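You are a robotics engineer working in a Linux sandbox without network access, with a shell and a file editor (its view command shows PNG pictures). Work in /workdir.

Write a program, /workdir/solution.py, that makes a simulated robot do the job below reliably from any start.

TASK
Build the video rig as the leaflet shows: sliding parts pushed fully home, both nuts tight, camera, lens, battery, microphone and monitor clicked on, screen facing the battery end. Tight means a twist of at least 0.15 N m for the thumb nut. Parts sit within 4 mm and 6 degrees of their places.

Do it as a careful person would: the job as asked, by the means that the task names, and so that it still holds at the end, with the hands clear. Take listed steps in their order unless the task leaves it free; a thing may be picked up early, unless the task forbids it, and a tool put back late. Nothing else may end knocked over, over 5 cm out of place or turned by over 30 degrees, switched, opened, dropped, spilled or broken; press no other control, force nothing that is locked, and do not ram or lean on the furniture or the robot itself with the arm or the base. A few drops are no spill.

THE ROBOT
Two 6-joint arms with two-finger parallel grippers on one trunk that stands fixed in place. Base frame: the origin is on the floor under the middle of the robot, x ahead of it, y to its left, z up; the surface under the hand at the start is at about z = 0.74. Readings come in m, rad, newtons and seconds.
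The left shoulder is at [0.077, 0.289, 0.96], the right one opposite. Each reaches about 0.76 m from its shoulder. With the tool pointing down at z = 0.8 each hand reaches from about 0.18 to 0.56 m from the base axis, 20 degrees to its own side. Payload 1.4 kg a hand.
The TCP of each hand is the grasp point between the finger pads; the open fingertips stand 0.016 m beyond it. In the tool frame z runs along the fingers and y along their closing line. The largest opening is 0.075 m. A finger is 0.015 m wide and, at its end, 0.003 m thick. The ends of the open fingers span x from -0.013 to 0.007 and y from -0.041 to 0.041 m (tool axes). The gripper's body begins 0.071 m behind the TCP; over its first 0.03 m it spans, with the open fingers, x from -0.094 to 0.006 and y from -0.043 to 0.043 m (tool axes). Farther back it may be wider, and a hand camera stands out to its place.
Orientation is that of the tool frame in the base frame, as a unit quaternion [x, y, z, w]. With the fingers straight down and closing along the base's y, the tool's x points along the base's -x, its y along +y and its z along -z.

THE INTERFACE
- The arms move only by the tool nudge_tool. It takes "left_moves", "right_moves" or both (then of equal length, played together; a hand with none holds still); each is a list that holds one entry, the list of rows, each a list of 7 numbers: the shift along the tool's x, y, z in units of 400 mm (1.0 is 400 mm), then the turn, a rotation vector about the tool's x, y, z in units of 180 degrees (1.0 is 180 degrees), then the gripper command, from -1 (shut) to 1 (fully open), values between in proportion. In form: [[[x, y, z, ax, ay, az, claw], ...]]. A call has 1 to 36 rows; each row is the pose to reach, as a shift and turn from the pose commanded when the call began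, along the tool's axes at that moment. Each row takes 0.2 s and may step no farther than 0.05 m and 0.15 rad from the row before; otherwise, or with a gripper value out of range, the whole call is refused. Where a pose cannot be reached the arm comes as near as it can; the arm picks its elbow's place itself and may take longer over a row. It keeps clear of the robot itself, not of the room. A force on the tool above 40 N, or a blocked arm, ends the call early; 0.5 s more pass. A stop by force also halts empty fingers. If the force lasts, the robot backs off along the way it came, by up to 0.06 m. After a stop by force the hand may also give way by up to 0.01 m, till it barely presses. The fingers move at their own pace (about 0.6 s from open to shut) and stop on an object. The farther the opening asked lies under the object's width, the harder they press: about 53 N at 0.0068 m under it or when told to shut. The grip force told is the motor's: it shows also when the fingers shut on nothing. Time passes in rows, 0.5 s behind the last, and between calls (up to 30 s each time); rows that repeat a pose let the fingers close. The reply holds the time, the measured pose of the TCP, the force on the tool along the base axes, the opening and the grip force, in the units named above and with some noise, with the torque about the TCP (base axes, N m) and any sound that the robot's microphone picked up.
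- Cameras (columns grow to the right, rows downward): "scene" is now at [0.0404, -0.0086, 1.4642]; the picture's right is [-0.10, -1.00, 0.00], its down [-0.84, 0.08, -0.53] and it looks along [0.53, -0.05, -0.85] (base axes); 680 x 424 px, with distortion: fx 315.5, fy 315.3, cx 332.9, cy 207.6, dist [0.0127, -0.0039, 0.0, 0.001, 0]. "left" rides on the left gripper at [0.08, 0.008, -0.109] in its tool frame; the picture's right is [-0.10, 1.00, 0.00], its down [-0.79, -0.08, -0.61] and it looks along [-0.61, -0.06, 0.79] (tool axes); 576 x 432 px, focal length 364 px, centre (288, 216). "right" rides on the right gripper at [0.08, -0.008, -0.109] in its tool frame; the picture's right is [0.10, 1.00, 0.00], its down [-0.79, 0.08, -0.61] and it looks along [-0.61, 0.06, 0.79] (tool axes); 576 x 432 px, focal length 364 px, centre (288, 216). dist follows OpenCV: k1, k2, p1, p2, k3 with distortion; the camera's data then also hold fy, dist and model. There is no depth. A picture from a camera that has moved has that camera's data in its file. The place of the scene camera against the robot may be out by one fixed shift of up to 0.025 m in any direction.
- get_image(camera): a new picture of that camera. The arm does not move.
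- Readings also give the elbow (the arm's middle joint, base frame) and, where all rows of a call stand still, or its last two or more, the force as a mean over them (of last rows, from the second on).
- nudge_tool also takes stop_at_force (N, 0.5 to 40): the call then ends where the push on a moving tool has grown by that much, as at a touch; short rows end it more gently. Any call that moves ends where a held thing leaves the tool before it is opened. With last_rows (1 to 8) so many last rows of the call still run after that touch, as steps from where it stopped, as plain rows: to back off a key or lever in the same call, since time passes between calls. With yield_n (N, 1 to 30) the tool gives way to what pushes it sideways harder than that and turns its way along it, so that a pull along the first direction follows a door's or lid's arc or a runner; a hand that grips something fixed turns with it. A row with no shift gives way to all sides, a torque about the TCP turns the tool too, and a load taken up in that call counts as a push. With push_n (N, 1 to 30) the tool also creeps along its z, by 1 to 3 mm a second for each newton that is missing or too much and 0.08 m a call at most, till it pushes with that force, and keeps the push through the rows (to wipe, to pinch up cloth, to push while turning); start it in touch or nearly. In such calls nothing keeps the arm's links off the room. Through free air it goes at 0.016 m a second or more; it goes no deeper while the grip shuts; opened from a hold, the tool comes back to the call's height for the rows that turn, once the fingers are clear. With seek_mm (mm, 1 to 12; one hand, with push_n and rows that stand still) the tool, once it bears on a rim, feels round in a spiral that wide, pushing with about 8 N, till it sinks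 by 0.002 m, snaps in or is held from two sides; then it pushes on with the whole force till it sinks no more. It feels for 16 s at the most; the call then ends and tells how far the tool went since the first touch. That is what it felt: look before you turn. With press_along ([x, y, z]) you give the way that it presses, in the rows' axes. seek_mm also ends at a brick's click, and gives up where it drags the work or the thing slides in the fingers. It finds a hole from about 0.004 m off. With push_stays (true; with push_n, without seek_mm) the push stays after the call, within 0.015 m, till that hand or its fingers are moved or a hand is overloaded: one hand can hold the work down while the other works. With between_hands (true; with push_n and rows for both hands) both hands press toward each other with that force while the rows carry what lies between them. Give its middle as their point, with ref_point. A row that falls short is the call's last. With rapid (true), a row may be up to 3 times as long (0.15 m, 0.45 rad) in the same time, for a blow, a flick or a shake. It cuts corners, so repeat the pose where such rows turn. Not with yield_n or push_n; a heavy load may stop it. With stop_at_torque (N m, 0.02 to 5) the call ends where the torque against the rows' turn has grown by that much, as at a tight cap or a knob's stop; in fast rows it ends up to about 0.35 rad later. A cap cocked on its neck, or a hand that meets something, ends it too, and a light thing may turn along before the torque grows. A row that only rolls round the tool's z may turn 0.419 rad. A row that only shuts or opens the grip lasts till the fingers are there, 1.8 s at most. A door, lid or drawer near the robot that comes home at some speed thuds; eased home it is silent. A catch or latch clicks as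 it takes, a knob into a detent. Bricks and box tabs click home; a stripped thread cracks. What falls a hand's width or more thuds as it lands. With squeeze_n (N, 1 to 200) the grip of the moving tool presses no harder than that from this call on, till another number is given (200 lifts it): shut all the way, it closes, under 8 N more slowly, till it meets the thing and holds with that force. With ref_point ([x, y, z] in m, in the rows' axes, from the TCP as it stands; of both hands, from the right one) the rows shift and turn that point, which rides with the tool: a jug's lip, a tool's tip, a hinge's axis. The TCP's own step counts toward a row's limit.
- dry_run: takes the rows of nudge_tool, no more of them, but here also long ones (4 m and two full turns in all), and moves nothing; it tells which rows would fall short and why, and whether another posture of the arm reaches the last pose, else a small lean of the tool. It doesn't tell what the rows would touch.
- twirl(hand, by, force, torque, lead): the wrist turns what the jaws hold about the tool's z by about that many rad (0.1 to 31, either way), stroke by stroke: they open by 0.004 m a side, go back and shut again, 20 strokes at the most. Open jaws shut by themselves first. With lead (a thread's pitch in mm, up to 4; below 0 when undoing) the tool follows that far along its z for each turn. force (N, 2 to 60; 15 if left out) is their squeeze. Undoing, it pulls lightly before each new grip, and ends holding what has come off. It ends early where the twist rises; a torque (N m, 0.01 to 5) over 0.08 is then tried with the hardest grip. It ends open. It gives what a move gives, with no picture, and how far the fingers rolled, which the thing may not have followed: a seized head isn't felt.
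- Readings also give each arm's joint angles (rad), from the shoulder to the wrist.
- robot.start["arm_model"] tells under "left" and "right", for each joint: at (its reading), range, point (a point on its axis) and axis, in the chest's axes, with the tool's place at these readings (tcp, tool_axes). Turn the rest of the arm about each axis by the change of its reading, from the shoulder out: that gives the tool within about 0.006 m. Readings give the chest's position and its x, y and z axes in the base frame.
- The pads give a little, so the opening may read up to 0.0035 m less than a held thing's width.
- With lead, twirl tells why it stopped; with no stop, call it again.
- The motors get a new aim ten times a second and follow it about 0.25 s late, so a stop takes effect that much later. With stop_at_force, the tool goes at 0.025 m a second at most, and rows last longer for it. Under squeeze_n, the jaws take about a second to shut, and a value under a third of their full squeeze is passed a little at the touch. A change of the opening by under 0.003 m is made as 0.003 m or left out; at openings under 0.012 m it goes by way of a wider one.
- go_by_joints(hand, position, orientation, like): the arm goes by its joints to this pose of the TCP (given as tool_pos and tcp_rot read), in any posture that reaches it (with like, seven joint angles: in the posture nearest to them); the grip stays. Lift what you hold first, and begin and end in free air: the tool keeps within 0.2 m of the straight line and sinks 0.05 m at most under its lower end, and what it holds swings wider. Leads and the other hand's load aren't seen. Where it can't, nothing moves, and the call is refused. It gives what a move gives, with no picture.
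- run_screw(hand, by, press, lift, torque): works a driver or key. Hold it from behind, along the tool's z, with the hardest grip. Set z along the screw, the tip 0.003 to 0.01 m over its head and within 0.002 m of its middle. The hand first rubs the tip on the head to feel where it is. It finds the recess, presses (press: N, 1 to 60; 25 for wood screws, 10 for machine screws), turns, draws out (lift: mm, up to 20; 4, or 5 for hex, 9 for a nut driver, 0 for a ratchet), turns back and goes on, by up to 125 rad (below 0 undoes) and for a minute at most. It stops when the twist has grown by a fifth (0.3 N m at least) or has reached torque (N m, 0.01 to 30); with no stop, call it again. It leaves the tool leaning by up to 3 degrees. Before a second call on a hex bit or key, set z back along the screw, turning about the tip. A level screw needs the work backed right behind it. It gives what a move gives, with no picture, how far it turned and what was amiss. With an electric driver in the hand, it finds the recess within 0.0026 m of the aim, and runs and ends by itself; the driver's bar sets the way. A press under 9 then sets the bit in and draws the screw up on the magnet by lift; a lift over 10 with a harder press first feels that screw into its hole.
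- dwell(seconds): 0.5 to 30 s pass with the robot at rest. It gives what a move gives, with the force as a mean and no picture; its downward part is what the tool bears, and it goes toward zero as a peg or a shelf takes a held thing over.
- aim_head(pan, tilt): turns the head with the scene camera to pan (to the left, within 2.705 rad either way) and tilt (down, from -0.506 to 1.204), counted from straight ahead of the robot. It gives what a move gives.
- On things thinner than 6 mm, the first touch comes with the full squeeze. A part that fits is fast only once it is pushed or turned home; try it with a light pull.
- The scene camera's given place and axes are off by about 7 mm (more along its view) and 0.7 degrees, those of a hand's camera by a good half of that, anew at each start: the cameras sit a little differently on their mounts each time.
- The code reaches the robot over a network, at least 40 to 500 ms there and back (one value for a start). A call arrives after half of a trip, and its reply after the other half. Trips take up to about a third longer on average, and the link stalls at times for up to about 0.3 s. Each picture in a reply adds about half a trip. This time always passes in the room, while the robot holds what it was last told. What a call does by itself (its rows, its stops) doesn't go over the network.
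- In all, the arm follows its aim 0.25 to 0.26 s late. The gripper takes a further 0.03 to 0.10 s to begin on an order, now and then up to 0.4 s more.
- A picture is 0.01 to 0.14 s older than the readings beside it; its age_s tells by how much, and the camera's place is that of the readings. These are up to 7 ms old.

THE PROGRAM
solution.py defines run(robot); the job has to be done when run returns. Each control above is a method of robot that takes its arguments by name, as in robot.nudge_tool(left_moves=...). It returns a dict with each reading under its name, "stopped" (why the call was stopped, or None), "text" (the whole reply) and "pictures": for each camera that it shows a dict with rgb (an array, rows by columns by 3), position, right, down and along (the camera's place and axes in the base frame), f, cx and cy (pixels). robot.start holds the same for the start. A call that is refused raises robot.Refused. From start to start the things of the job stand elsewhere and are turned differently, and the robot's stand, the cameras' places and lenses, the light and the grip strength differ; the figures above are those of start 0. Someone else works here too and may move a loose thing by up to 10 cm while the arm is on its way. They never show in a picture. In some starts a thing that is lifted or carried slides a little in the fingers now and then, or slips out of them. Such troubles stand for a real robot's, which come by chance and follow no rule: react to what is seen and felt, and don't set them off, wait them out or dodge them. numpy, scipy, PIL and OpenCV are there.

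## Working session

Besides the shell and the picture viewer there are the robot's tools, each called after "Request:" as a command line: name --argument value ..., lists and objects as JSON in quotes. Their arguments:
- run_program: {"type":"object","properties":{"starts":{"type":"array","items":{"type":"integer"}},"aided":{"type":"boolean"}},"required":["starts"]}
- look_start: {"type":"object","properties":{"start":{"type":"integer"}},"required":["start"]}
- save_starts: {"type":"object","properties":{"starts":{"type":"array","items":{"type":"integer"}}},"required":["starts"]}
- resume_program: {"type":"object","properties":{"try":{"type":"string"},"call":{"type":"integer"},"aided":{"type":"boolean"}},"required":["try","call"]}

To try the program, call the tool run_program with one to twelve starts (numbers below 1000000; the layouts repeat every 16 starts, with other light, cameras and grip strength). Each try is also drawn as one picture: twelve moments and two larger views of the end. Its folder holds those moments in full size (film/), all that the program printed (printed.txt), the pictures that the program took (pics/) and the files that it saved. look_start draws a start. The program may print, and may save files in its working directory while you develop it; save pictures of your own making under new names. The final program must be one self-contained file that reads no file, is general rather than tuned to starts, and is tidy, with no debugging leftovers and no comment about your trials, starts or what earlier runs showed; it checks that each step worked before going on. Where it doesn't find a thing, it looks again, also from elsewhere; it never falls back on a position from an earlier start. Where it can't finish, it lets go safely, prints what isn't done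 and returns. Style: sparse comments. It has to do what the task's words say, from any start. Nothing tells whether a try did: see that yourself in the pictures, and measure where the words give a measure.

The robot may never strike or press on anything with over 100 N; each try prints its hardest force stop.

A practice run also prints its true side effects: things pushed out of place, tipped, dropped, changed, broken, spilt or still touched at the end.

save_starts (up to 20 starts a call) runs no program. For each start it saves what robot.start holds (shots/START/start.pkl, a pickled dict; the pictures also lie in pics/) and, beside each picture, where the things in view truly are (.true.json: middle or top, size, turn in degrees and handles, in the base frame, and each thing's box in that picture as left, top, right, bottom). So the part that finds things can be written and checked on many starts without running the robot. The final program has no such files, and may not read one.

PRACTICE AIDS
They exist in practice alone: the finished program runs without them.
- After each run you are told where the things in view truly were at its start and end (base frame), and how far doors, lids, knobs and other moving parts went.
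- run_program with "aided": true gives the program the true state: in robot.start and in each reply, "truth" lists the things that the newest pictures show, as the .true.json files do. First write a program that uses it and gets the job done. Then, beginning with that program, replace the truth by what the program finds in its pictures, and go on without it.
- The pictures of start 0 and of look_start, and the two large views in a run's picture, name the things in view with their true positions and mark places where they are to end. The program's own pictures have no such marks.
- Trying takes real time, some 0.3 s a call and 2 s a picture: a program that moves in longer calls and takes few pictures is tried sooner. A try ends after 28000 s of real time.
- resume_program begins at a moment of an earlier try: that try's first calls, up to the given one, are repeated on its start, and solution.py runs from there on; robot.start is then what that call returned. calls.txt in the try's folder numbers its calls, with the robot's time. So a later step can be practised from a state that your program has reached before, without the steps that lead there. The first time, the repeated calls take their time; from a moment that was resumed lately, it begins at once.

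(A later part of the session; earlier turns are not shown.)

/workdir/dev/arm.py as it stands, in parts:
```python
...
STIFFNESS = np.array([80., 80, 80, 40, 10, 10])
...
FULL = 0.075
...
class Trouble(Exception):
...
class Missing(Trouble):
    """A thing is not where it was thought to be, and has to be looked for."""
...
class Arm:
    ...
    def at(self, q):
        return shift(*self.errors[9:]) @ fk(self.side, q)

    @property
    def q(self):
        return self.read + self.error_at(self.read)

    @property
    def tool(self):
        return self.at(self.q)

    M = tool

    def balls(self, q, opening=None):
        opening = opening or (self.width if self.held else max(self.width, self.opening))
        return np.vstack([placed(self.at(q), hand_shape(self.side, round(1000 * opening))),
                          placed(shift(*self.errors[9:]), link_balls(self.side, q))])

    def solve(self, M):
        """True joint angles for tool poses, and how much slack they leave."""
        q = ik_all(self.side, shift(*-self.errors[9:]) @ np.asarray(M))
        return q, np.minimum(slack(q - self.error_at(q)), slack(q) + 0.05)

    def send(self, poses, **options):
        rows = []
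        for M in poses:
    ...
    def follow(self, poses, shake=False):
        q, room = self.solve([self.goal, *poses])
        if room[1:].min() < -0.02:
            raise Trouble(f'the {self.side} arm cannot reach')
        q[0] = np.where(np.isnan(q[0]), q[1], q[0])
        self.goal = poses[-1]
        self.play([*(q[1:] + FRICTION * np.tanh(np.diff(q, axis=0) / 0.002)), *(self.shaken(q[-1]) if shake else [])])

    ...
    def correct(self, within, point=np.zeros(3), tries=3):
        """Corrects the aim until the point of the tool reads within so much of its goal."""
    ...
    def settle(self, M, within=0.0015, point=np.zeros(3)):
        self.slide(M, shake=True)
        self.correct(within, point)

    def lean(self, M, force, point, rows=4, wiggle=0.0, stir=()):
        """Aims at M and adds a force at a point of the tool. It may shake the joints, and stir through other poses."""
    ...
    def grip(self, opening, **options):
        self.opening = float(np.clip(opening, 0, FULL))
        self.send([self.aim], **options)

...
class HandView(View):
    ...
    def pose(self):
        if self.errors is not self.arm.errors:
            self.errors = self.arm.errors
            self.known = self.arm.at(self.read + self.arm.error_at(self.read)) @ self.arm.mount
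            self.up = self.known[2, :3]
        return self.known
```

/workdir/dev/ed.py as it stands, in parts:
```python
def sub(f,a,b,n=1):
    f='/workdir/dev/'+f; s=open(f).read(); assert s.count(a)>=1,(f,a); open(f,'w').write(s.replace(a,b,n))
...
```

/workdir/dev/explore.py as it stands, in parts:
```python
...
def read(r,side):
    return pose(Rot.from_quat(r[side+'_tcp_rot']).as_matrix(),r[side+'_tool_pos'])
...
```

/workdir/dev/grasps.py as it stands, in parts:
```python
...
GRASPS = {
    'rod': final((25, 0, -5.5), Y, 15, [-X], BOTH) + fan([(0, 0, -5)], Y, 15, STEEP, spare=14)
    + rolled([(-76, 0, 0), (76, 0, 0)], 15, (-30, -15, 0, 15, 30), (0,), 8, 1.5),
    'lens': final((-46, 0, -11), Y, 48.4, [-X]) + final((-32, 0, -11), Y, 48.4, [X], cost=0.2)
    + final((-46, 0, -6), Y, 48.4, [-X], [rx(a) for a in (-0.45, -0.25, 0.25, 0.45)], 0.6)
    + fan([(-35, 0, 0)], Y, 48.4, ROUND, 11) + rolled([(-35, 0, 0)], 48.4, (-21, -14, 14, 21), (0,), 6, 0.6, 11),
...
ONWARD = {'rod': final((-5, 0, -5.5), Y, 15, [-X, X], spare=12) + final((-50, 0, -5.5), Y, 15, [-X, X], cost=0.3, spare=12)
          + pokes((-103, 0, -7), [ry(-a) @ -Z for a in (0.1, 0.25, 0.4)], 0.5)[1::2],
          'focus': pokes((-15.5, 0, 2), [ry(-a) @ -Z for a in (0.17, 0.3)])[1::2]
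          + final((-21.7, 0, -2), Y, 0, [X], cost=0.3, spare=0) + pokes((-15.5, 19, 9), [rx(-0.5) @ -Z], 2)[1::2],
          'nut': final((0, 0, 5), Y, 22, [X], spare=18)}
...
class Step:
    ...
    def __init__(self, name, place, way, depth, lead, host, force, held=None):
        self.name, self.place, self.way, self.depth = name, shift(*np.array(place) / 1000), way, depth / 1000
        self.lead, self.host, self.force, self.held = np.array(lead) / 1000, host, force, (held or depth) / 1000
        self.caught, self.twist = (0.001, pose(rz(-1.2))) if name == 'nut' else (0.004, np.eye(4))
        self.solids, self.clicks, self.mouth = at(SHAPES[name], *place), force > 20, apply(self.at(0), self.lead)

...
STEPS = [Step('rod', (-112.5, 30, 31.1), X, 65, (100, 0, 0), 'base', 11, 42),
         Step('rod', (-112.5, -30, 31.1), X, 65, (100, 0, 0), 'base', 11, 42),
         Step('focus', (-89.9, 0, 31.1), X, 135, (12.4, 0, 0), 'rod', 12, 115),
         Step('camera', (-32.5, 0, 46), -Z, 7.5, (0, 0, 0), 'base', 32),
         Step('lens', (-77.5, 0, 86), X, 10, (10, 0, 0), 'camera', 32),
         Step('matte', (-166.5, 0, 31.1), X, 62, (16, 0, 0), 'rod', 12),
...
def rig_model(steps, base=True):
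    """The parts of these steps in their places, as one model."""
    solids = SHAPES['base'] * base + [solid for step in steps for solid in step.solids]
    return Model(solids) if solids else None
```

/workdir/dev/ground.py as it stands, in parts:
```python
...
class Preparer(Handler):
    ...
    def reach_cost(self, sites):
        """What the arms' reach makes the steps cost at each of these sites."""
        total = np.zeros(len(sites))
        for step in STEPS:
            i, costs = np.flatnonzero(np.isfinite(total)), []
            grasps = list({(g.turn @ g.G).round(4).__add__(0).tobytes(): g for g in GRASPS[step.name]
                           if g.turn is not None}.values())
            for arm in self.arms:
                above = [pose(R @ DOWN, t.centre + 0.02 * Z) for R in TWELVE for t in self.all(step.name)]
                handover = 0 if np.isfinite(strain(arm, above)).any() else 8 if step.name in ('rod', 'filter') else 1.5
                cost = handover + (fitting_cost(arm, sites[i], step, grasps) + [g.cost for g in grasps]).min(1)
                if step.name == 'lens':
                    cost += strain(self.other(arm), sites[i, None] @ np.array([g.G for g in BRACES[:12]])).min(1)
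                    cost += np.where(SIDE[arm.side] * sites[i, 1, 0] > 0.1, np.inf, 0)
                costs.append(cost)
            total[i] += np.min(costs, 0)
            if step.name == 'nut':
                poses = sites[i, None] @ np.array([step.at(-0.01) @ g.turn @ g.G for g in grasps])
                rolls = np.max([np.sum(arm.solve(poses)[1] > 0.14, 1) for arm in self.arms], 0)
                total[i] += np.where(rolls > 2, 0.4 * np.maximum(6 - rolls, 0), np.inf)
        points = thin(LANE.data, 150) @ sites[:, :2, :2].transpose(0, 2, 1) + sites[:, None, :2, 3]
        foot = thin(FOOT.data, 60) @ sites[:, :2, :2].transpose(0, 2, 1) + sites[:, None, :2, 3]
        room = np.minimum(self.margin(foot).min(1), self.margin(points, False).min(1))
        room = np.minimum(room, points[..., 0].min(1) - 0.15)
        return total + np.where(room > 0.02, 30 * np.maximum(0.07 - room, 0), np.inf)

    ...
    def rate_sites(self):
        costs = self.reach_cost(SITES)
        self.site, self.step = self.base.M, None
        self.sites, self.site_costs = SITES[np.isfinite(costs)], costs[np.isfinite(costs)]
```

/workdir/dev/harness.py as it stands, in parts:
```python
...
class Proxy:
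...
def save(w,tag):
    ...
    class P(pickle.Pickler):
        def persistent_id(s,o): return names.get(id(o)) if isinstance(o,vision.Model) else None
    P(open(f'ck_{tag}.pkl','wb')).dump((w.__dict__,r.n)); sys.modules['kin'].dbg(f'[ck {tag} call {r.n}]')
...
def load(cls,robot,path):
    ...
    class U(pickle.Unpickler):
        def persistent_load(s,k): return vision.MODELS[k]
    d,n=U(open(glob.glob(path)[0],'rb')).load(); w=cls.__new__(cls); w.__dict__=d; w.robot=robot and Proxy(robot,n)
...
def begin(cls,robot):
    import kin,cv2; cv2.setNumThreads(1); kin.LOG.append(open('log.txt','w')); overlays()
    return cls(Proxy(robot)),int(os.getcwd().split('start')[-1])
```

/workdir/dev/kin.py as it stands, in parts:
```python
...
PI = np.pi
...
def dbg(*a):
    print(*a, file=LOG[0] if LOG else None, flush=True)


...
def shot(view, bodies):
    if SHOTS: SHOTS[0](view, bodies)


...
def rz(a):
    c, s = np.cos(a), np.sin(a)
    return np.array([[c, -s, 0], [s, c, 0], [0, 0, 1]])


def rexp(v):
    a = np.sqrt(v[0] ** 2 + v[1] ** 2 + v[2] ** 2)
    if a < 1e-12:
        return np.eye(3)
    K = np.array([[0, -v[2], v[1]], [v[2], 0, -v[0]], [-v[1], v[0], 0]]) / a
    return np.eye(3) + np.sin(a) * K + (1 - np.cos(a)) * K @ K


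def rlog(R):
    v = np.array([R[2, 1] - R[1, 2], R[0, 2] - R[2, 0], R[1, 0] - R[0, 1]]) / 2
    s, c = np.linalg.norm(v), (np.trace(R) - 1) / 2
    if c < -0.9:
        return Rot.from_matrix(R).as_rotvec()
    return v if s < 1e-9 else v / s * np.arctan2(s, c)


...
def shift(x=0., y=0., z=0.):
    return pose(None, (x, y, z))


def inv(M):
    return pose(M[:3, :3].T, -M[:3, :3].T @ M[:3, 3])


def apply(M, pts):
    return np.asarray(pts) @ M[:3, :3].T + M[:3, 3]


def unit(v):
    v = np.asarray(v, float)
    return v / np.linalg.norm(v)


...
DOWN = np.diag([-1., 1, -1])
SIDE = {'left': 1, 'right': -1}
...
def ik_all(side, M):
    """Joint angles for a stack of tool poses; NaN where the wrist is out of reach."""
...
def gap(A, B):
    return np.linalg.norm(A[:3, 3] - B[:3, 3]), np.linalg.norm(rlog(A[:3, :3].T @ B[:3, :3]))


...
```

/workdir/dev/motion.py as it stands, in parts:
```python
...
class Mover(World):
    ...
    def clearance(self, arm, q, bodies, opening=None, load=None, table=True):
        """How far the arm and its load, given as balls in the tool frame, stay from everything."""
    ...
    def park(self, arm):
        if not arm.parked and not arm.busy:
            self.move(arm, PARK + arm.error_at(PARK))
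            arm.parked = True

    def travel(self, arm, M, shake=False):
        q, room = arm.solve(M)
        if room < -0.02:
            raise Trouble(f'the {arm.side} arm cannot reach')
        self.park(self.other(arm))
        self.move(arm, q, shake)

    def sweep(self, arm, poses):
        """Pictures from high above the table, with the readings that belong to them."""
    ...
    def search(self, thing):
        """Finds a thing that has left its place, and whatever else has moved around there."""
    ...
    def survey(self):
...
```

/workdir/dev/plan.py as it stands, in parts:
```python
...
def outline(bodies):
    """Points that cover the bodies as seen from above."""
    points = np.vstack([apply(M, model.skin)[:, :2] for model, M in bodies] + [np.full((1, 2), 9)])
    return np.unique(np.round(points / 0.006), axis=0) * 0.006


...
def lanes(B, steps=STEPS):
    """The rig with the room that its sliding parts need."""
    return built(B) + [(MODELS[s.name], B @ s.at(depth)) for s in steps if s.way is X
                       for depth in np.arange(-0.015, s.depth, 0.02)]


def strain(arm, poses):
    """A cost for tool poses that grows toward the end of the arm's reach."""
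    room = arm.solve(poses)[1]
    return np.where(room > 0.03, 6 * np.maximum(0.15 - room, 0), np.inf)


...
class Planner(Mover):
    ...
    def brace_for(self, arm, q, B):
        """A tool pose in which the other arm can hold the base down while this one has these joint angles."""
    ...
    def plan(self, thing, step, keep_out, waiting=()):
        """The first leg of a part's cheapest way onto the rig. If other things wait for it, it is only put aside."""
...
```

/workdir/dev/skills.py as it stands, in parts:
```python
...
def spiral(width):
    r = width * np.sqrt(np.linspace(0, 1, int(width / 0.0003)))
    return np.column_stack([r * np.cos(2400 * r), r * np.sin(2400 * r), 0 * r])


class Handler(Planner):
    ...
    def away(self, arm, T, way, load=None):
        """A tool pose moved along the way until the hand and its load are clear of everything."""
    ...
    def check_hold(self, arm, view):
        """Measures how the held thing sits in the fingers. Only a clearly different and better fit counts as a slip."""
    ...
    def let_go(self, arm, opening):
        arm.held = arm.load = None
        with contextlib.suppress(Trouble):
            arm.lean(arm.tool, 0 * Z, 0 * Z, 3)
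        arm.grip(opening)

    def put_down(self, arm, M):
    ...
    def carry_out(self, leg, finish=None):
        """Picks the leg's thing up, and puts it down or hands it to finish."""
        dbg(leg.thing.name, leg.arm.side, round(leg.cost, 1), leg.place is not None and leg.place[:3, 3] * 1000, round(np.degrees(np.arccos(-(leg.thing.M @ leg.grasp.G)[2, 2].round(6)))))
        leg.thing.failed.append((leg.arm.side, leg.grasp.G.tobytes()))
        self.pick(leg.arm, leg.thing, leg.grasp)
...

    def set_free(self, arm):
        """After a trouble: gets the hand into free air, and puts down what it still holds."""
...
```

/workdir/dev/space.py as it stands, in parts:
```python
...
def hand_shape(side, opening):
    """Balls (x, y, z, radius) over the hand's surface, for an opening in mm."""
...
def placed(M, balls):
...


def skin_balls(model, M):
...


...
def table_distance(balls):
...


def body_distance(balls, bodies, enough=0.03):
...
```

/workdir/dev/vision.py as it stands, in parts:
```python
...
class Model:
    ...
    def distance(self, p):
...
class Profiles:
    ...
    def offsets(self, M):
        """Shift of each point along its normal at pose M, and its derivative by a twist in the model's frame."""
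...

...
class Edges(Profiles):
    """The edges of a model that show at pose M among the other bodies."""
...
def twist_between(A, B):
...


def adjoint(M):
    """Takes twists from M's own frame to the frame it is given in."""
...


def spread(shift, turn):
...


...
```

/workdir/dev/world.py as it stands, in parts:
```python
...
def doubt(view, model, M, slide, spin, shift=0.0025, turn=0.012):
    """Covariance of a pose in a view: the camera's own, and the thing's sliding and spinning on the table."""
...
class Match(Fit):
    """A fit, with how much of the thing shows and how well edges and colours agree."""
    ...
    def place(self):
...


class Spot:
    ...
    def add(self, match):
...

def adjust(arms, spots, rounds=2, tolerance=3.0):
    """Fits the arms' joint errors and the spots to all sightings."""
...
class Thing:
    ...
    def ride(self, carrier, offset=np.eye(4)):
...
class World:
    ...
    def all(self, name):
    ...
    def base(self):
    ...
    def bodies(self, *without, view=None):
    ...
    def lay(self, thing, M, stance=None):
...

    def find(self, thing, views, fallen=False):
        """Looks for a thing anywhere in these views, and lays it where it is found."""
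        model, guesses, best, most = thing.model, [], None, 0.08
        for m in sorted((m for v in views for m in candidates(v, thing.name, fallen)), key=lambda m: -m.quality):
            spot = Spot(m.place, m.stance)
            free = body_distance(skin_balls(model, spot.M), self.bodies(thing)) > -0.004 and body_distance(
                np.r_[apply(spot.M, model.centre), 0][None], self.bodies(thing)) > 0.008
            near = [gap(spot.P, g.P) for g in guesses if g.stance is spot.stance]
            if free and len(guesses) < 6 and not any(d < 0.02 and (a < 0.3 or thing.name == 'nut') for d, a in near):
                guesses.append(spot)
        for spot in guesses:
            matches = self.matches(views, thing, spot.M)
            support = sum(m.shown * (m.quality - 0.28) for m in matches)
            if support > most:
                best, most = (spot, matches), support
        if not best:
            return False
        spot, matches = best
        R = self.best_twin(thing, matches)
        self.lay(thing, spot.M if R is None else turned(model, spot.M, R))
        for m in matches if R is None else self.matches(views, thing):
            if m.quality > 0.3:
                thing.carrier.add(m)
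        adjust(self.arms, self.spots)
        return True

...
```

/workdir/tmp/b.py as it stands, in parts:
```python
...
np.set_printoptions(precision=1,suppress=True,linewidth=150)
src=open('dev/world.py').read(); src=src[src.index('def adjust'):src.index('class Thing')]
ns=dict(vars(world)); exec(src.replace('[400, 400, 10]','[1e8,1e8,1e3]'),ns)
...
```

```bash
cd /workdir/dev; grep -n -A10 "def truths" explore.py; ls ../shots | tr '\n' ' '; cat sdata.py | head -36
```

```text
47:def truths(s):
48-    th={}
49-    for c in ['scene','left','right']:
50-        for t in json.load(open(f'/workdir/shots/{s}/pics/000_{c}.true.json'))['things']:
51-            th[(t['name'],tuple(t['centre']))]=t
52-    return list(th.values())
53-def dense_hull():
54-    pts=[]
55-    for z,x0,x1,y in [(0.016,-0.013,0.007,.041),(-0.005,-0.025,0.007,.048),(-0.03,-0.045,0.007,.055),(-0.05,-0.07,0.007,.06),(-0.071,-0.094,0.007,.065),(-0.1,-0.094,0.1,.05),(-0.13,-0.08,0.1,.04),(-0.18,-0.085,0,.04),(-0.24,-0.1,0,.05)]:
56-        for x in np.linspace(x0,x1,int((x1-x0)/0.02)+2):
57-            for yy in np.linspace(-y,y,6): pts.append((x,yy,z))
0 1 10 11 12 13 14 15 2 3 4 5 6 7 8 9 import sys; sys.path.insert(0,'/workdir/dev')
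from world import *
from data import NAMES,true_pose,draw,sheet
import pickle,glob,time
class Fake:
    def __init__(s,start): s.start=start
def survey(s,cls=World):
    st,log=pickle.load(open(glob.glob(f'/workdir/runs/01[345]_start{s}/log.pkl')[0],'rb'))
    w=cls(Fake(st)); V=[]
    for a in w.arms:
        side=a.side; L=[l for l in log if l['side']==side]
        a.mount=find_mount(side,[(View(st['pictures'][side]),0.075)]+[(View(l['pic']),l['width']) for l in L[:2]],a.mount)
        V+=[HandView(a,l['pic'],l['read'],l['width']) for l in L[:-1]]
    T={}
    for l in log:
        for t in l['truth']:
            if t['name'] in NAMES: T[t['name'],tuple(np.round(t['centre'],2))]=t
    return w,V,[true_pose(t) for t in T.values()]
def errors(w,T):
    out=[]
    for t in w.things:
        if not t.carrier: out.append(t.name+':MISSING'); continue
        c=[(np.linalg.norm(t.centre-apply(M,t.model.centre)),M) for n,M in T if n==t.name]
        if not c: out.append(t.name+':?'); continue
        d,M=min(c,key=lambda c:c[0]); a=gap(M,t.M)[1]
        if t.name in('rod','filter','battery') or 'rest' in t.name: a=min(a,gap(M@pose(rz(PI)),t.M)[1])
        if t.name=='nut': a=0
        out.append(f"{t.name[:5]}:{d*1000:.0f}/{np.degrees(a):.0f}")
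    return ' '.join(out)
if __name__=='__main__':
  for s in map(int,sys.argv[1:]):
    w,V,T=survey(s); t0=time.time()
    first=w.calibrate(V); w.things=[Thing(n) for n in KINDS]; w.take_stock(V)
    w.spots=[p for p in w.spots if p not in first]; adjust(w.arms,w.spots,3); w.map_table(V)
    print(s,round(time.time()-t0),errors(w,T)); print('   edge',round(min(w.from_edge(t.centre) for t in w.things if t.carrier),3),w.from_edge(np.array([[0.2,0],[0.4,-0.5],[0.4,0.6]])).round(2))
```

```bash
cd /workdir/dev; cat > build.py <<'E'
from ground import *

FLEX = 0.0003
# Shifts of the aim across the way, and how wide the part is stirred there.
PECKS = np.array([(0, 0, 4), (0, 0, 8), (0, 4, 8), (0, -4, 8), (0, 0, 8), (4, 0, 8), (-4, 0, 8)]) / 1000


def vagueness(view, model, M, others, point):
    """The variances of a model's pose at a point that a view like this would leave."""
    e, info, A = Edges(view, model, M, others, 2, 300), np.linalg.inv(spread(0.003, 0.02)), adjoint(shift(*-point))
    if e.n >= 8:
        J = e.offsets(M)[1] / np.sqrt(1 + 0.4 * np.bincount(e.group)[e.group, None])
        info += J.T @ J
    return np.diag(A @ np.linalg.inv(info) @ A.T)


class Fitter(Preparer):
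    """Looks at the rig, and gets a held part into its seat there."""

    def rig(self, *without):
        return rig_model(tuple(step for step in STEPS if step in self.done and step not in without))

    def beside_rig(self, view):
        return self.bodies(*(t for t in self.things if self.base in (t, t.carrier)), view=view)

    def vantage(self, arm, step, T):
        """A tool pose near T from which the rig shows well past the hand and its load."""
        thing = arm.held
        held, load, found = [(thing.model, inv(arm.mount) @ thing.offset)], skin_balls(thing.model, thing.offset), []
        for move in itertools.product((-0.12, -0.06, 0, 0.06, 0.12), (-0.1, -0.05, 0, 0.05, 0.1), (0.01, 0.05)):
            q, room = arm.solve(shift(*move) @ T)
            if room > 0.02 and self.clearance(arm, q, self.bodies(thing), load=load) > 0.012:
                variances = vagueness(arm.glance, self.rig(), inv(arm.at(q) @ arm.mount) @ self.base.M, held, step.mouth)
                found.append((variances @ [1, 1, 1, 0.01, 0.01, 0.01] + 5e-5 * np.dot(move, move), move))
        return shift(*min(found, default=(0, 0.01 * Z))[1]) @ T

    def overlook(self, thing, step):
        """Takes an empty hand to where it sees well how deep a part sits on the rig."""
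        B, point, found = self.base.M, apply(thing.offset, thing.model.centre), []
        for arm in self.arms:
            poses = [pose(rexp(RNG.normal(size=3) * 0.25) @ rz(RNG.uniform(-PI, PI)) @ DOWN, thing.centre)
                     @ shift(*RNG.uniform((-0.07, -0.08, -0.2), (0.07, 0.08, -0.07))) for _ in range(150)]
            qs, room = arm.solve(poses)
            for q in qs[room > 0.06][:30]:
                if self.clearance(arm, q, self.bodies(), FULL) > 0.022:
                    M = inv(arm.at(q) @ arm.mount) @ B
                    rig, part = (self.rig(step), M), (thing.model, M @ thing.offset)
                    variances = vagueness(arm.bare, *rig, [part], point) + vagueness(arm.bare, *part, [rig], thing.model.centre)
                    found.append((variances[:3] @ np.abs(step.way) * (1 + 0.5 * arm.parked), arm, q))
        if not found:
            raise Trouble(f'no hand can look at the {step.name}')
        _, arm, q = min(found, key=lambda f: f[0])
        dbg('  overlook', arm.side, round(np.sqrt(_) * 1000, 2), len(found))
        arm.opening = 0
        self.travel(arm, arm.at(q), True)
        return arm

    def see_rig(self, view, model, parts=()):
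        """The rig's match in this view, or None. The parts are on the rig, but not in its model."""
        M = inv(view.pose) @ self.base.M
        others, matches = [(t.model, M @ t.offset) for t in parts] + self.beside_rig(view), []
        for slide, spin in ((0.003, 0.025), (0.012, 0.1)):
            matches.append(Match(view, model, M, doubt(view, model, M, slide, spin), others))
            if matches[-1].score > 0.45:
                break
        match = max(matches, key=lambda m: m.score - 0.08 * matches.index(m))
        dbg('  rig', f'{match.score:.2f} {match.colours:.2f}', match.n, twist_between(M, match.M) * 1000, len(matches)); parts or shot(view, [(model, match.M)] + others)
        if match.score < 0.28 or match.colours < 0.5:
            return None
        if np.trace(match.cov[3:, 3:]) < 0.015 ** 2:
            self.lay(self.base, match.place)
            self.base.carrier.add(match)
            adjust(self.arms, self.spots)
            self.site = self.base.M
        return match

    def see_host(self, view, step, B):
        """The rig's pose as the part that takes the new one shows it, given that it is close to B."""
        host, rest = (rig_model(tuple(s for s in self.done if (s.name == step.host) == k), (step.host == 'base') == k)
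                      for k in (True, False))
        M, A = inv(view.pose) @ B, adjoint(shift(*step.mouth))
        others = [(rest, M)] * bool(rest) + self.beside_rig(view)
        fit = Fit(view, host, M, A @ spread(0.001, 0.004) @ A.T, others)
        dbg('  host', f'{fit.score:.2f}', fit.n, twist_between(M @ shift(*step.mouth), fit.M @ shift(*step.mouth)) * 1000); shot(view, [(host, fit.M)] + others)
        return view.pose @ fit.M

    def see_fitted(self, arm, thing, step):
        """Measures how deep a part sits on the rig. Returns the rig's pose as this hand sees it, or None."""
        view, model = arm.view(), self.rig(step)
        rig = self.see_rig(view, model, [thing])
        M = rig.M if rig else inv(view.pose) @ self.base.M
        A, way = adjoint(inv(thing.offset)), np.r_[step.way, 0, 0, 0] * (0.01 if step.depth > 0.03 else 0.005)
        cov = A @ (rig.cov if rig else doubt(view, model, M, 0.003, 0.02)) @ A.T + spread(0.0004, 0.008) + np.outer(way, way)
        part = Match(view, thing.model, M @ thing.offset, cov, [(model, M)] + self.beside_rig(view))
        twist = twist_between(M @ thing.offset, part.M)
        depth = self.depth(thing, step, self.base.M) + np.linalg.norm(way) * way @ np.linalg.solve(cov, twist)
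        dbg('  fitted', step.name, f'{part.score:.2f} {part.colours:.2f} {part.shown:.2f} depth {depth * 1000:.1f} of {step.depth * 1000}', twist * 1000); shot(view, [(model, M), (thing.model, part.M)])
        if part.score * part.colours < 0.25:
            return None
        thing.ride(self.base, step.at(min(depth, step.depth + 0.002)))
        return part.place @ inv(thing.offset)

    def depth(self, thing, step, B):
        """How far the part's leading point is past the mouth of its seat."""
        return (apply(inv(B) @ thing.M, step.lead) - step.mouth) @ step.way

    def poise(self, arm, step, B, aside=np.zeros(3), within=0.0007):
        offset = arm.held.offset
        arm.settle(B @ shift(*aside) @ step.at(-0.005) @ inv(offset), within, apply(offset, step.lead))

    def push(self, arm, thing, step, B, depth, force, aside=np.zeros(3), rows=4, wiggle=0.5, stir=0.0):
        """Aims the part at a depth with a force on top, stirs it so wide, and tells how deep it is then."""
        M, lead = B @ shift(*aside) @ step.at(depth) @ shift(*step.lead), thing.offset @ shift(*step.lead)
        axes, poses = np.array([Y, np.cross(step.way, Y), step.way]), []
        for k, p in enumerate(spiral(stir)):
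            rock = np.linalg.norm(p) * np.array([2.5 * np.sin(1.7 * k), 2.5 * np.cos(1.7 * k), 5 * np.sin(1.25 * k)])
            poses.append(M @ pose(rexp(rock @ axes), p @ axes) @ inv(lead))
        arm.lean(M @ inv(lead), force * B[:3, :3] @ step.way, lead[:3, 3], rows, wiggle, poses)
        dbg('  push', round(depth * 1000, 1), force, (apply(inv(B) @ thing.M, step.lead) - step.mouth) * 1000, rlog((inv(B) @ thing.M)[:3, :3]) * 1000, arm.force @ B[:3, :3])
        return self.depth(thing, step, B) - FLEX * force

    def peck(self, arm, step, B, aside, stir):
        """Brings the part up to the mouth of its seat, pushes lightly, and tells how deep it gets."""
        arm.slide(B @ shift(*aside) @ step.at(0.002) @ inv(arm.held.offset), shake=True)
        if stir:
            self.push(arm, arm.held, step, B, 0.002, 2, aside, 3, stir=stir)
        return self.push(arm, arm.held, step, B, 0.005, 3, aside, 6)

    def threads(self, arm, step, B):
        """Gives the nut a first turn, and tells whether it withstands a light pull then."""
        thing, B = arm.held, B @ shift(*(apply(inv(B) @ arm.held.M, step.lead) - step.mouth) * [1, 1, 0])
        arm.slide(B @ step.at(0.005) @ step.twist @ inv(thing.offset), 0.028)
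        thing.offset = thing.offset @ inv(step.twist)
        before = self.push(arm, thing, step, B, 0.002, 1)
        if before - self.push(arm, thing, step, B, before - 0.002, -3) < 0.003:
            return True
        thing.offset = thing.offset @ step.twist
        arm.slide(B @ step.at(-0.005) @ inv(thing.offset), 0.028)
        return False

    def enter(self, arm, step, anchor):
        thing = arm.held
        sight = unit(step.mouth - (step.at(0) @ inv(thing.offset) @ arm.mount)[:3, 3])
        hand = placed(step.at(0) @ inv(thing.offset), hand_shape(arm.side, round(1000 * arm.width)))
        side = max(pm(unit(np.cross(step.way, sight))),
                   key=lambda s: body_distance(hand, [(self.rig(), shift(*-0.007 * s))]))
        rim = (X * np.sign(side[0] + 1e-9) if step.name == 'filter' else side) * 0.007
        for attempt, (u, v, stir) in enumerate(PECKS):
            if attempt % 4 == 0:
                self.poise(arm, step, anchor, rim, 0.002)
                view = arm.view()
                self.check_hold(arm, view)
                B = self.see_host(view, step, anchor)
                # A touch on the rim tells how far the picture misjudges the distance.
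                likely, error = 3 * sight * (sight @ step.way) + step.way, self.peck(arm, step, B, rim, 0)
                B = B @ shift(*likely * np.clip(error, -0.004, 0.003) / (likely @ step.way))
                B = B @ shift(*step.way * min(error + 0.004, 0))
                self.push(arm, thing, step, B, -0.005, 0, rim, 3, 0)
            aside = u * side + v * np.cross(step.way, side)
            self.poise(arm, step, B, aside)
            depth = self.peck(arm, step, B, aside, stir)
            if 0.0008 < depth < step.caught:
                depth = self.push(arm, thing, step, B, 0.005, 6, rows=2, stir=0.004)
            if depth > step.caught and (step.name != 'nut' or self.threads(arm, step, B)):
                return B
            self.push(arm, thing, step, B, -0.005, 0, aside, 3, 0)
        raise Trouble(f'the {step.name} does not go on')

    def drive(self, arm, thing, step, B, depth):
        """Slides the part on to this depth, harder and with some rocking where it lags. Tells how deep it gets."""
        reached, force, stuck = self.depth(thing, step, B), 2, False
        while reached < depth - 0.002 and force <= min(step.force, 12):
            aim, before = min(reached + 0.02, depth), reached
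            reached = self.push(arm, thing, step, B, aim, force, rows=int((aim - reached) / 0.003) + 2,
                                stir=0.003 * (stuck and reached < depth - 0.005))
            stuck = reached < before + 0.003
            force += 2 * (stuck or reached < aim - 0.008)
        return reached

    def bring(self, arm, step):
        thing = arm.held
        thing.offset, arm.seat, arm.origin = (M @ inv(arm.grasp.turn) for M in (thing.offset, arm.seat, arm.origin))
        self.travel(arm, self.vantage(arm, step, self.base.M @ step.at(-0.012) @ inv(thing.offset)), True)
        view = arm.view()
        self.check_hold(arm, view)
        rig = self.see_rig(view, self.rig())
        if not rig:
            raise Missing(self.base)
        hand = placed(step.at(step.held) @ inv(thing.offset), hand_shape(arm.side, round(1000 * arm.width)))
        if body_distance(hand, [(self.rig(), np.eye(4))]) < -0.0015:
            raise Trouble(f'the {step.name} has slid in the fingers')
        B = self.see_host(view, step, rig.place)
        self.travel(arm, B @ step.at(-0.012) @ inv(thing.offset))
        return B
E
cat > job.py <<'E'
from build import *

PITCH, ROLL = 0.001, 0.14


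def longest_stroke(arm, M, G):
    """The longest run of tool poses, a row apart, that turn a nut at M clockwise."""
    poses = np.array([M @ pose(rz(-ROLL * k)) @ G for k in range(65)])
    room = np.minimum(np.minimum(arm.solve(poses)[1], arm.solve(shift(z=0.03) @ poses)[1] + 0.05), 0.3)
    for count, least in [(n, 0.13) for n in range(19, 5, -1)] + [(6, 0.05)]:
        runs = np.lib.stride_tricks.sliding_window_view(room, count).min(1)
        if runs.max() > least:
            return poses[runs.argmax():][:count]
    return poses[:0]


class Builder(Fitter):
    """Takes the leaflet's steps."""

    def release(self, arm, thing, step, B, opening):
        depth = min(self.depth(thing, step, B), step.depth)
        with contextlib.suppress(Trouble):
            self.push(arm, thing, step, B, depth - 0.008 * (not opening), 0)
        thing.ride(self.base, step.at(depth))
        self.let_go(arm, opening)
        arm.slide(self.away(arm, arm.tool, -arm.tool[:3, 2]), 0.01)

    @contextlib.contextmanager
    def braced(self, arm):
        """Holds the base down with the other hand's fingertips."""
        other, brace = self.other(arm), self.brace_for(arm, arm.q, self.base.M)
        if not brace:
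            yield
            return
        arm.busy, other.opening = True, 0
        try:
            self.travel(other, self.base.M @ brace.G @ shift(z=-0.05), True)
            rig = self.see_rig(other.view(), self.rig())
            B = rig.place if rig else self.base.M
            other.slide(B @ brace.G @ shift(z=-0.045))
            other.settle(B @ brace.G @ shift(z=-0.004), 0.002)
            other.lean(B @ brace.G, -4 * Z, 0.016 * Z)
            other.lean(other.tool, -18 * Z - 8 * B[:3, 0], 0.016 * Z, 6)
            dbg('  brace', twist_between(B @ brace.G, other.tool) * 1000, other.force @ B[:3, :3])
            yield
        finally:
            with contextlib.suppress(Trouble):
                arm.lean(arm.goal, 0 * Z, 0 * Z)
                if not other.parked:
                    other.lean(other.goal, 0 * Z, 0 * Z)
                    other.slide(self.away(other, other.tool, -other.tool[:3, 2]), 0.01)
                    self.park(other)
            arm.busy = False

    def click(self, arm, thing, step, B):
        """Pushes ever harder until the part clicks. Where no click is heard, a light pull tells whether it holds."""
        with self.braced(arm) if step.way is X and not arm.clicked else contextlib.nullcontext():
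            for force in range(7, step.force + 1, 3):
                depth = self.push(arm, thing, step, B, step.depth, force, rows=2, wiggle=0.3)
                if arm.clicked:
                    thing.fast = True
                    return
        thing.fast = depth - self.push(arm, thing, step, B, step.depth, -3, rows=8) < 0.004

    def screw(self, arm, thing, step, B, grasp):
        """Runs the nut down in strokes with a light grip, until it withstands a firm twist."""
        depth = self.depth(thing, step, self.base.M)
        stroke = longest_stroke(arm, B @ thing.offset, grasp.G)
        k = np.argmin([gap(T, arm.goal)[1] for T in stroke] or [0])
        if not len(stroke):
            raise Trouble('the nut is out of reach')
        arm.settle(stroke[k])
        try:
            for _ in range(int(70 / ROLL / len(stroke))):
                arm.follow(stroke[k::-1], True)
                arm.correct(0.002)
                arm.grip(0, squeeze_n=20)
                if abs(arm.width - grasp.width) > 0.005:
                    raise Trouble('the grip on the nut failed')
                arm.follow([*stroke[1:], stroke[-1]])
                twist, k = arm.twist, len(stroke) - 1
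                dbg('  stroke', len(stroke), round(depth * 1000, 1), round(arm.width * 1000, 1), round(twist, 2), twist_between(arm.goal, arm.tool) * 1000, arm.reply[arm.side + '_moment'])
                if twist > 0.17 or depth > step.depth + 0.001:
                    thing.fast = self.tighten(arm)
                    if thing.fast:
                        break
                arm.grip(grasp.opening)
                sink = PITCH * k * ROLL / (2 * PI)
                stroke, depth = shift(z=-sink * (depth < step.depth)) @ stroke, depth + sink
        finally:
            thing.ride(self.base, step.at(min(depth, step.depth)))
            self.let_go(arm, grasp.opening)
        arm.slide(self.away(arm, arm.tool, Z), 0.01)

    def tighten(self, arm):
        """Twists the nut firmly with the hardest grip, and tells whether it withstands that."""
        arm.grip(0, squeeze_n=200)
        for _ in range(3):
            arm.lean(arm.tool, np.r_[0, 0, 0, -0.5 * Z], 0 * Z, 3, 0.4)
            dbg('  tighten', round(arm.twist, 2), twist_between(arm.goal, arm.tool) * 1000, arm.reply[arm.side + '_moment'], round(arm.width * 1000, 1))
        return arm.twist > 0.35

    def push_on(self, thing, step):
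        """Brings a part that is on the rig the rest of its way."""
        B, options = self.base.M, []
        for arm, g in itertools.product(self.arms, ONWARD.get(step.name) or GRASPS[step.name]):
            if g.turn is None:
                continue
            G, cost = g.turn @ g.G, g.cost + thing.failed.count((arm, g))
            if step.name == 'nut':
                stroke = longest_stroke(arm, thing.M, G)
                G, cost = (inv(thing.M) @ stroke[0], cost + 40 / len(stroke)) if len(stroke) else (G, np.inf)
            T = np.array([shift(z=0.03) @ thing.M, thing.M, B @ step.place]) @ G
            qs, room = arm.solve(T)
            if room.min() > 0 and min(self.clearance(arm, q, self.bodies(thing), g.width + 0.006) for q in qs) > 0.0005:
                options.append((cost + strain(arm, T[1:]).max() + 0.1 * np.abs(qs[0] - arm.q).sum(), arm, g, G))
        cost, arm, g, G = min(options, key=lambda o: o[0], default=[np.inf] * 4)
        if not np.isfinite(cost):
            raise Trouble(f'the {step.name} is out of reach')
        dbg('push on', step.name, arm.side, g.width, round(cost, 1))
        thing.failed.append((arm, g))
        arm.opening, G = g.opening, shift(*-0.008 * step.way * (not g.width)) @ G
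        self.travel(arm, self.away(arm, thing.M @ G, -(thing.M @ G)[:3, 2]), True)
        B = self.see_fitted(arm, thing, step)
        if B is None:
            self.shortfall(thing, step)
            raise Trouble(f'the {step.name} does not show')
        if step.name == 'nut':
            self.screw(arm, thing, step, B, g)
            return arm
        arm.settle(B @ thing.offset @ G)
        arm.grip(0)
        arm.clicked = False
        thing.ride(arm, inv(arm.tool) @ B @ thing.offset if g.width else inv(g.G))
        try:
            self.drive(arm, thing, step, B, step.depth)
            self.click(arm, thing, step, B) if step.clicks else self.push(arm, thing, step, B, step.depth, step.force)
        finally:
            self.release(arm, thing, step, B, g.opening)
        return arm

    def fit(self, arm):
        """Puts the held part on the rig, as far as this grasp allows."""
        thing, step, arm.clicked = arm.held, self.step, False
        B, safe = self.bring(arm, step), min(0.5 * step.held, 0.03) - 0.002
        try:
            B = self.enter(arm, step, B)
            if step.name != 'nut' and self.drive(arm, thing, step, B, step.held) < safe:
                raise Trouble(f'the {step.name} jams')
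        except Trouble:
            if not arm.clicked:
                depth = max(self.depth(thing, step, B), 0)
                self.push(arm, thing, step, B, -0.012, -2, rows=int(depth / 0.003) + 6)
                raise
        try:
            if step.clicks:
                self.click(arm, thing, step, B)
            elif step.held == step.depth:
                self.push(arm, thing, step, B, step.depth, step.force)
        finally:
            self.release(arm, thing, step, B, arm.grasp.opening)

    def shortfall(self, thing, step, arm=None):
        """How far a part on the rig is from home, seen by this hand or else from a better place."""
        for attempt in range(3):
            if self.see_fitted(arm if arm and not attempt else self.overlook(thing, step), thing, step) is not None:
                return step.depth - self.depth(thing, step, self.base.M)
        if not self.see_rig(self.overlook(thing, step).view(), self.rig(step)):
            raise Missing(self.base)
        self.done.pop(step, None)
        self.lay(thing, thing.M)
        thing.fast = False
        raise Missing(thing)

    def advance(self):
        """Does what comes next for the present step, and tells whether the step is done then."""
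        step, things = self.step, self.all(self.step.name)
        thing = next((t for t in things if t.carrier is self.base and t not in self.done.values()), None)
        if thing:
            arm = self.push_on(thing, step)
        else:
            keep_out = outline(lanes(self.site, STEPS[STEPS.index(step):]))
            leg = min((self.plan(t, step, keep_out) for t in things if t.lying), key=lambda leg: leg.cost)
            arm, thing = leg.arm, leg.thing
            if not arm:
                thing.astray = True
                raise Trouble(f'there is no way to take the {thing.name}')
            self.carry_out(leg, self.fit)
            if leg.place is not None or step.held < step.depth:
                return False
        if self.shortfall(thing, step, arm) > 0.0025 and self.shortfall(thing, step) > 0.003:
            raise Trouble(f'the {step.name} is not home')
        if (step.clicks or step.name == 'nut') and not thing.fast:
            raise Trouble(f'the {step.name} is not fast')
        thing.ride(self.base, step.place)
        self.done[step] = thing
        return True

    def review(self):
        """Looks whether a sliding part has come back out, and takes its step again if so."""
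        for step, thing in list(self.done.items()):
            if step.way is X and not step.clicks:
                if all(self.shortfall(thing, step) > 0.002 for _ in range(2)):
                    del self.done[step]
                    break
                thing.ride(self.base, step.place)
        return True

    def persist(self, action):
        """Repeats an action until it tells that it is done, and gets out of troubles on the way."""
        troubles, caught = 0, False
        for _ in range(50):
            try:
                for arm in self.arms:
                    if caught and not arm.parked:
                        self.set_free(arm)
                caught = False
                for thing in self.things:
                    if thing.astray:
                        self.search(thing)
                if action():
                    return
            except (Trouble, self.robot.Refused) as trouble:
                dbg('TROUBLE', trouble)
                troubles, caught = troubles + 1, True
                if troubles > 7:
                    raise
        raise Trouble('it takes too many tries')

    def build(self):
        self.survey()
        dbg(self.mark('survey'))
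        self.rate_sites()
        self.persist(self.make_room)
        dbg(self.mark('room'))
        reviews = 0
        while len(self.done) < len(STEPS):
            self.step = next(step for step in STEPS if step not in self.done)
            again = any(step in self.done for step in STEPS[STEPS.index(self.step):])
            self.persist(self.advance)
            if (again or self.step.name in ('focus', 'filter', 'monitor')) and reviews < 10:
                self.persist(self.review)
                reviews += 1
            dbg(self.mark(self.step.name))


def run(robot):
    builder = Builder(robot)
    try:
        builder.build()
    except (Trouble, robot.Refused) as trouble:
        print(f'Stopped: {trouble}. Not done:', ', '.join(step.name for step in STEPS if step not in builder.done))
    builder.withdraw()
E
python3 - <<'E'
from ed import *
sub('job.py','''    def build(self):''','''    def withdraw(self):
        """Lets go of whatever is held, low over the table, and takes the hands clear."""
        for arm in self.arms:
            for action in (self.set_free, self.lower, self.park):
                with contextlib.suppress(Trouble, self.robot.Refused):
                    if not arm.parked:
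                        action(arm)

    def lower(self, arm):
        if arm.held:
            low = np.vstack([skin_balls(arm.held.model, arm.held.M), arm.balls(arm.q)])
            with contextlib.suppress(Trouble):
                arm.slide(shift(z=-min(table_distance(low), body_distance(low, self.bodies(arm.held), 0.3))) @ arm.tool)
            self.lay(arm.held, arm.held.M)
            self.let_go(arm, arm.grasp.opening)
            arm.slide(self.away(arm, arm.tool, Z))

    def build(self):''')
sub('arm.py',"    M = tool\n",'''    M = tool

    @property
    def twist(self):
        """The torque about the tool's z, by how far the last joint lags."""
        return -SIDE[self.side] * STIFFNESS[5] * (ik_all(self.side, self.aim) - self.read)[5]
''')
sub('skills.py',"        arm.grip(opening)\n","        arm.grip(opening, squeeze_n=200)\n")
sub('grasps.py',"(0.001, pose(rz(-1.2)))","(0.0003, pose(rz(-1.2)))")
s=open('grasps.py').read().replace("', 32)","', 37)"); open('grasps.py','w').write(s)
sub('world.py',"    def find(self, thing, views, fallen=False):","    def find(self, thing, views, fallen=False):")
sub('ground.py',"handover = 0 if np.isfinite","handover = 0 if not above or np.isfinite")
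E
cat >> harness.py <<'E'
def marks(cls):
    t0=time.time()
    def mark(w,tag):
        save(w,f'{len(w.done):02d}{tag}'); return f'DONE {tag} call {w.robot.n} real {time.time()-t0:.0f} cpu {time.process_time():.0f} sim {w.arms[0].reply["clock"]}/{w.arms[1].reply["clock"]}'
    cls.mark=mark
E
python3 - <<'E'
from ed import *
sub('harness.py',"        def persistent_id(s,o): return names.get(id(o)) if isinstance(o,vision.Model) else None","        def persistent_id(s,o): return names.get(id(o)) if isinstance(o,vision.Model) else str(sys.modules['grasps'].STEPS.index(o)) if type(o).__name__=='Step' else None")
sub('harness.py',"return vision.MODELS[k]","return sys.modules['grasps'].STEPS[int(k)] if k.isdigit() else vision.MODELS[k]")
E
cat > ../solution.py <<'E'
import sys; sys.path.insert(0,'/workdir/dev')
from harness import *
from job import *
def run(robot):
    w,s=begin(Builder,robot); log=[]; sweep=w.sweep
    def f(arm,poses):
        r=sweep(arm,poses); log.append((arm.side,r)); return r
    w.sweep=f; T={}; g=w.robot.r.get_image
    class R(Proxy):
        def get_image(s,**k):
            r=g(**k); s.n+=1
            for t in r.get('truth',[]): T[t['name'],tuple(np.round(t['centre'],2))]=t
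            return r
    w.robot.__class__=R
    try: w.survey()
    except Trouble as e: print(e)
    pickle.dump((robot.start,log,list(T.values())),open('shots.pkl','wb')); save(w,'survey')
E
python3 -c "import job"
```

```text
(no output)
```

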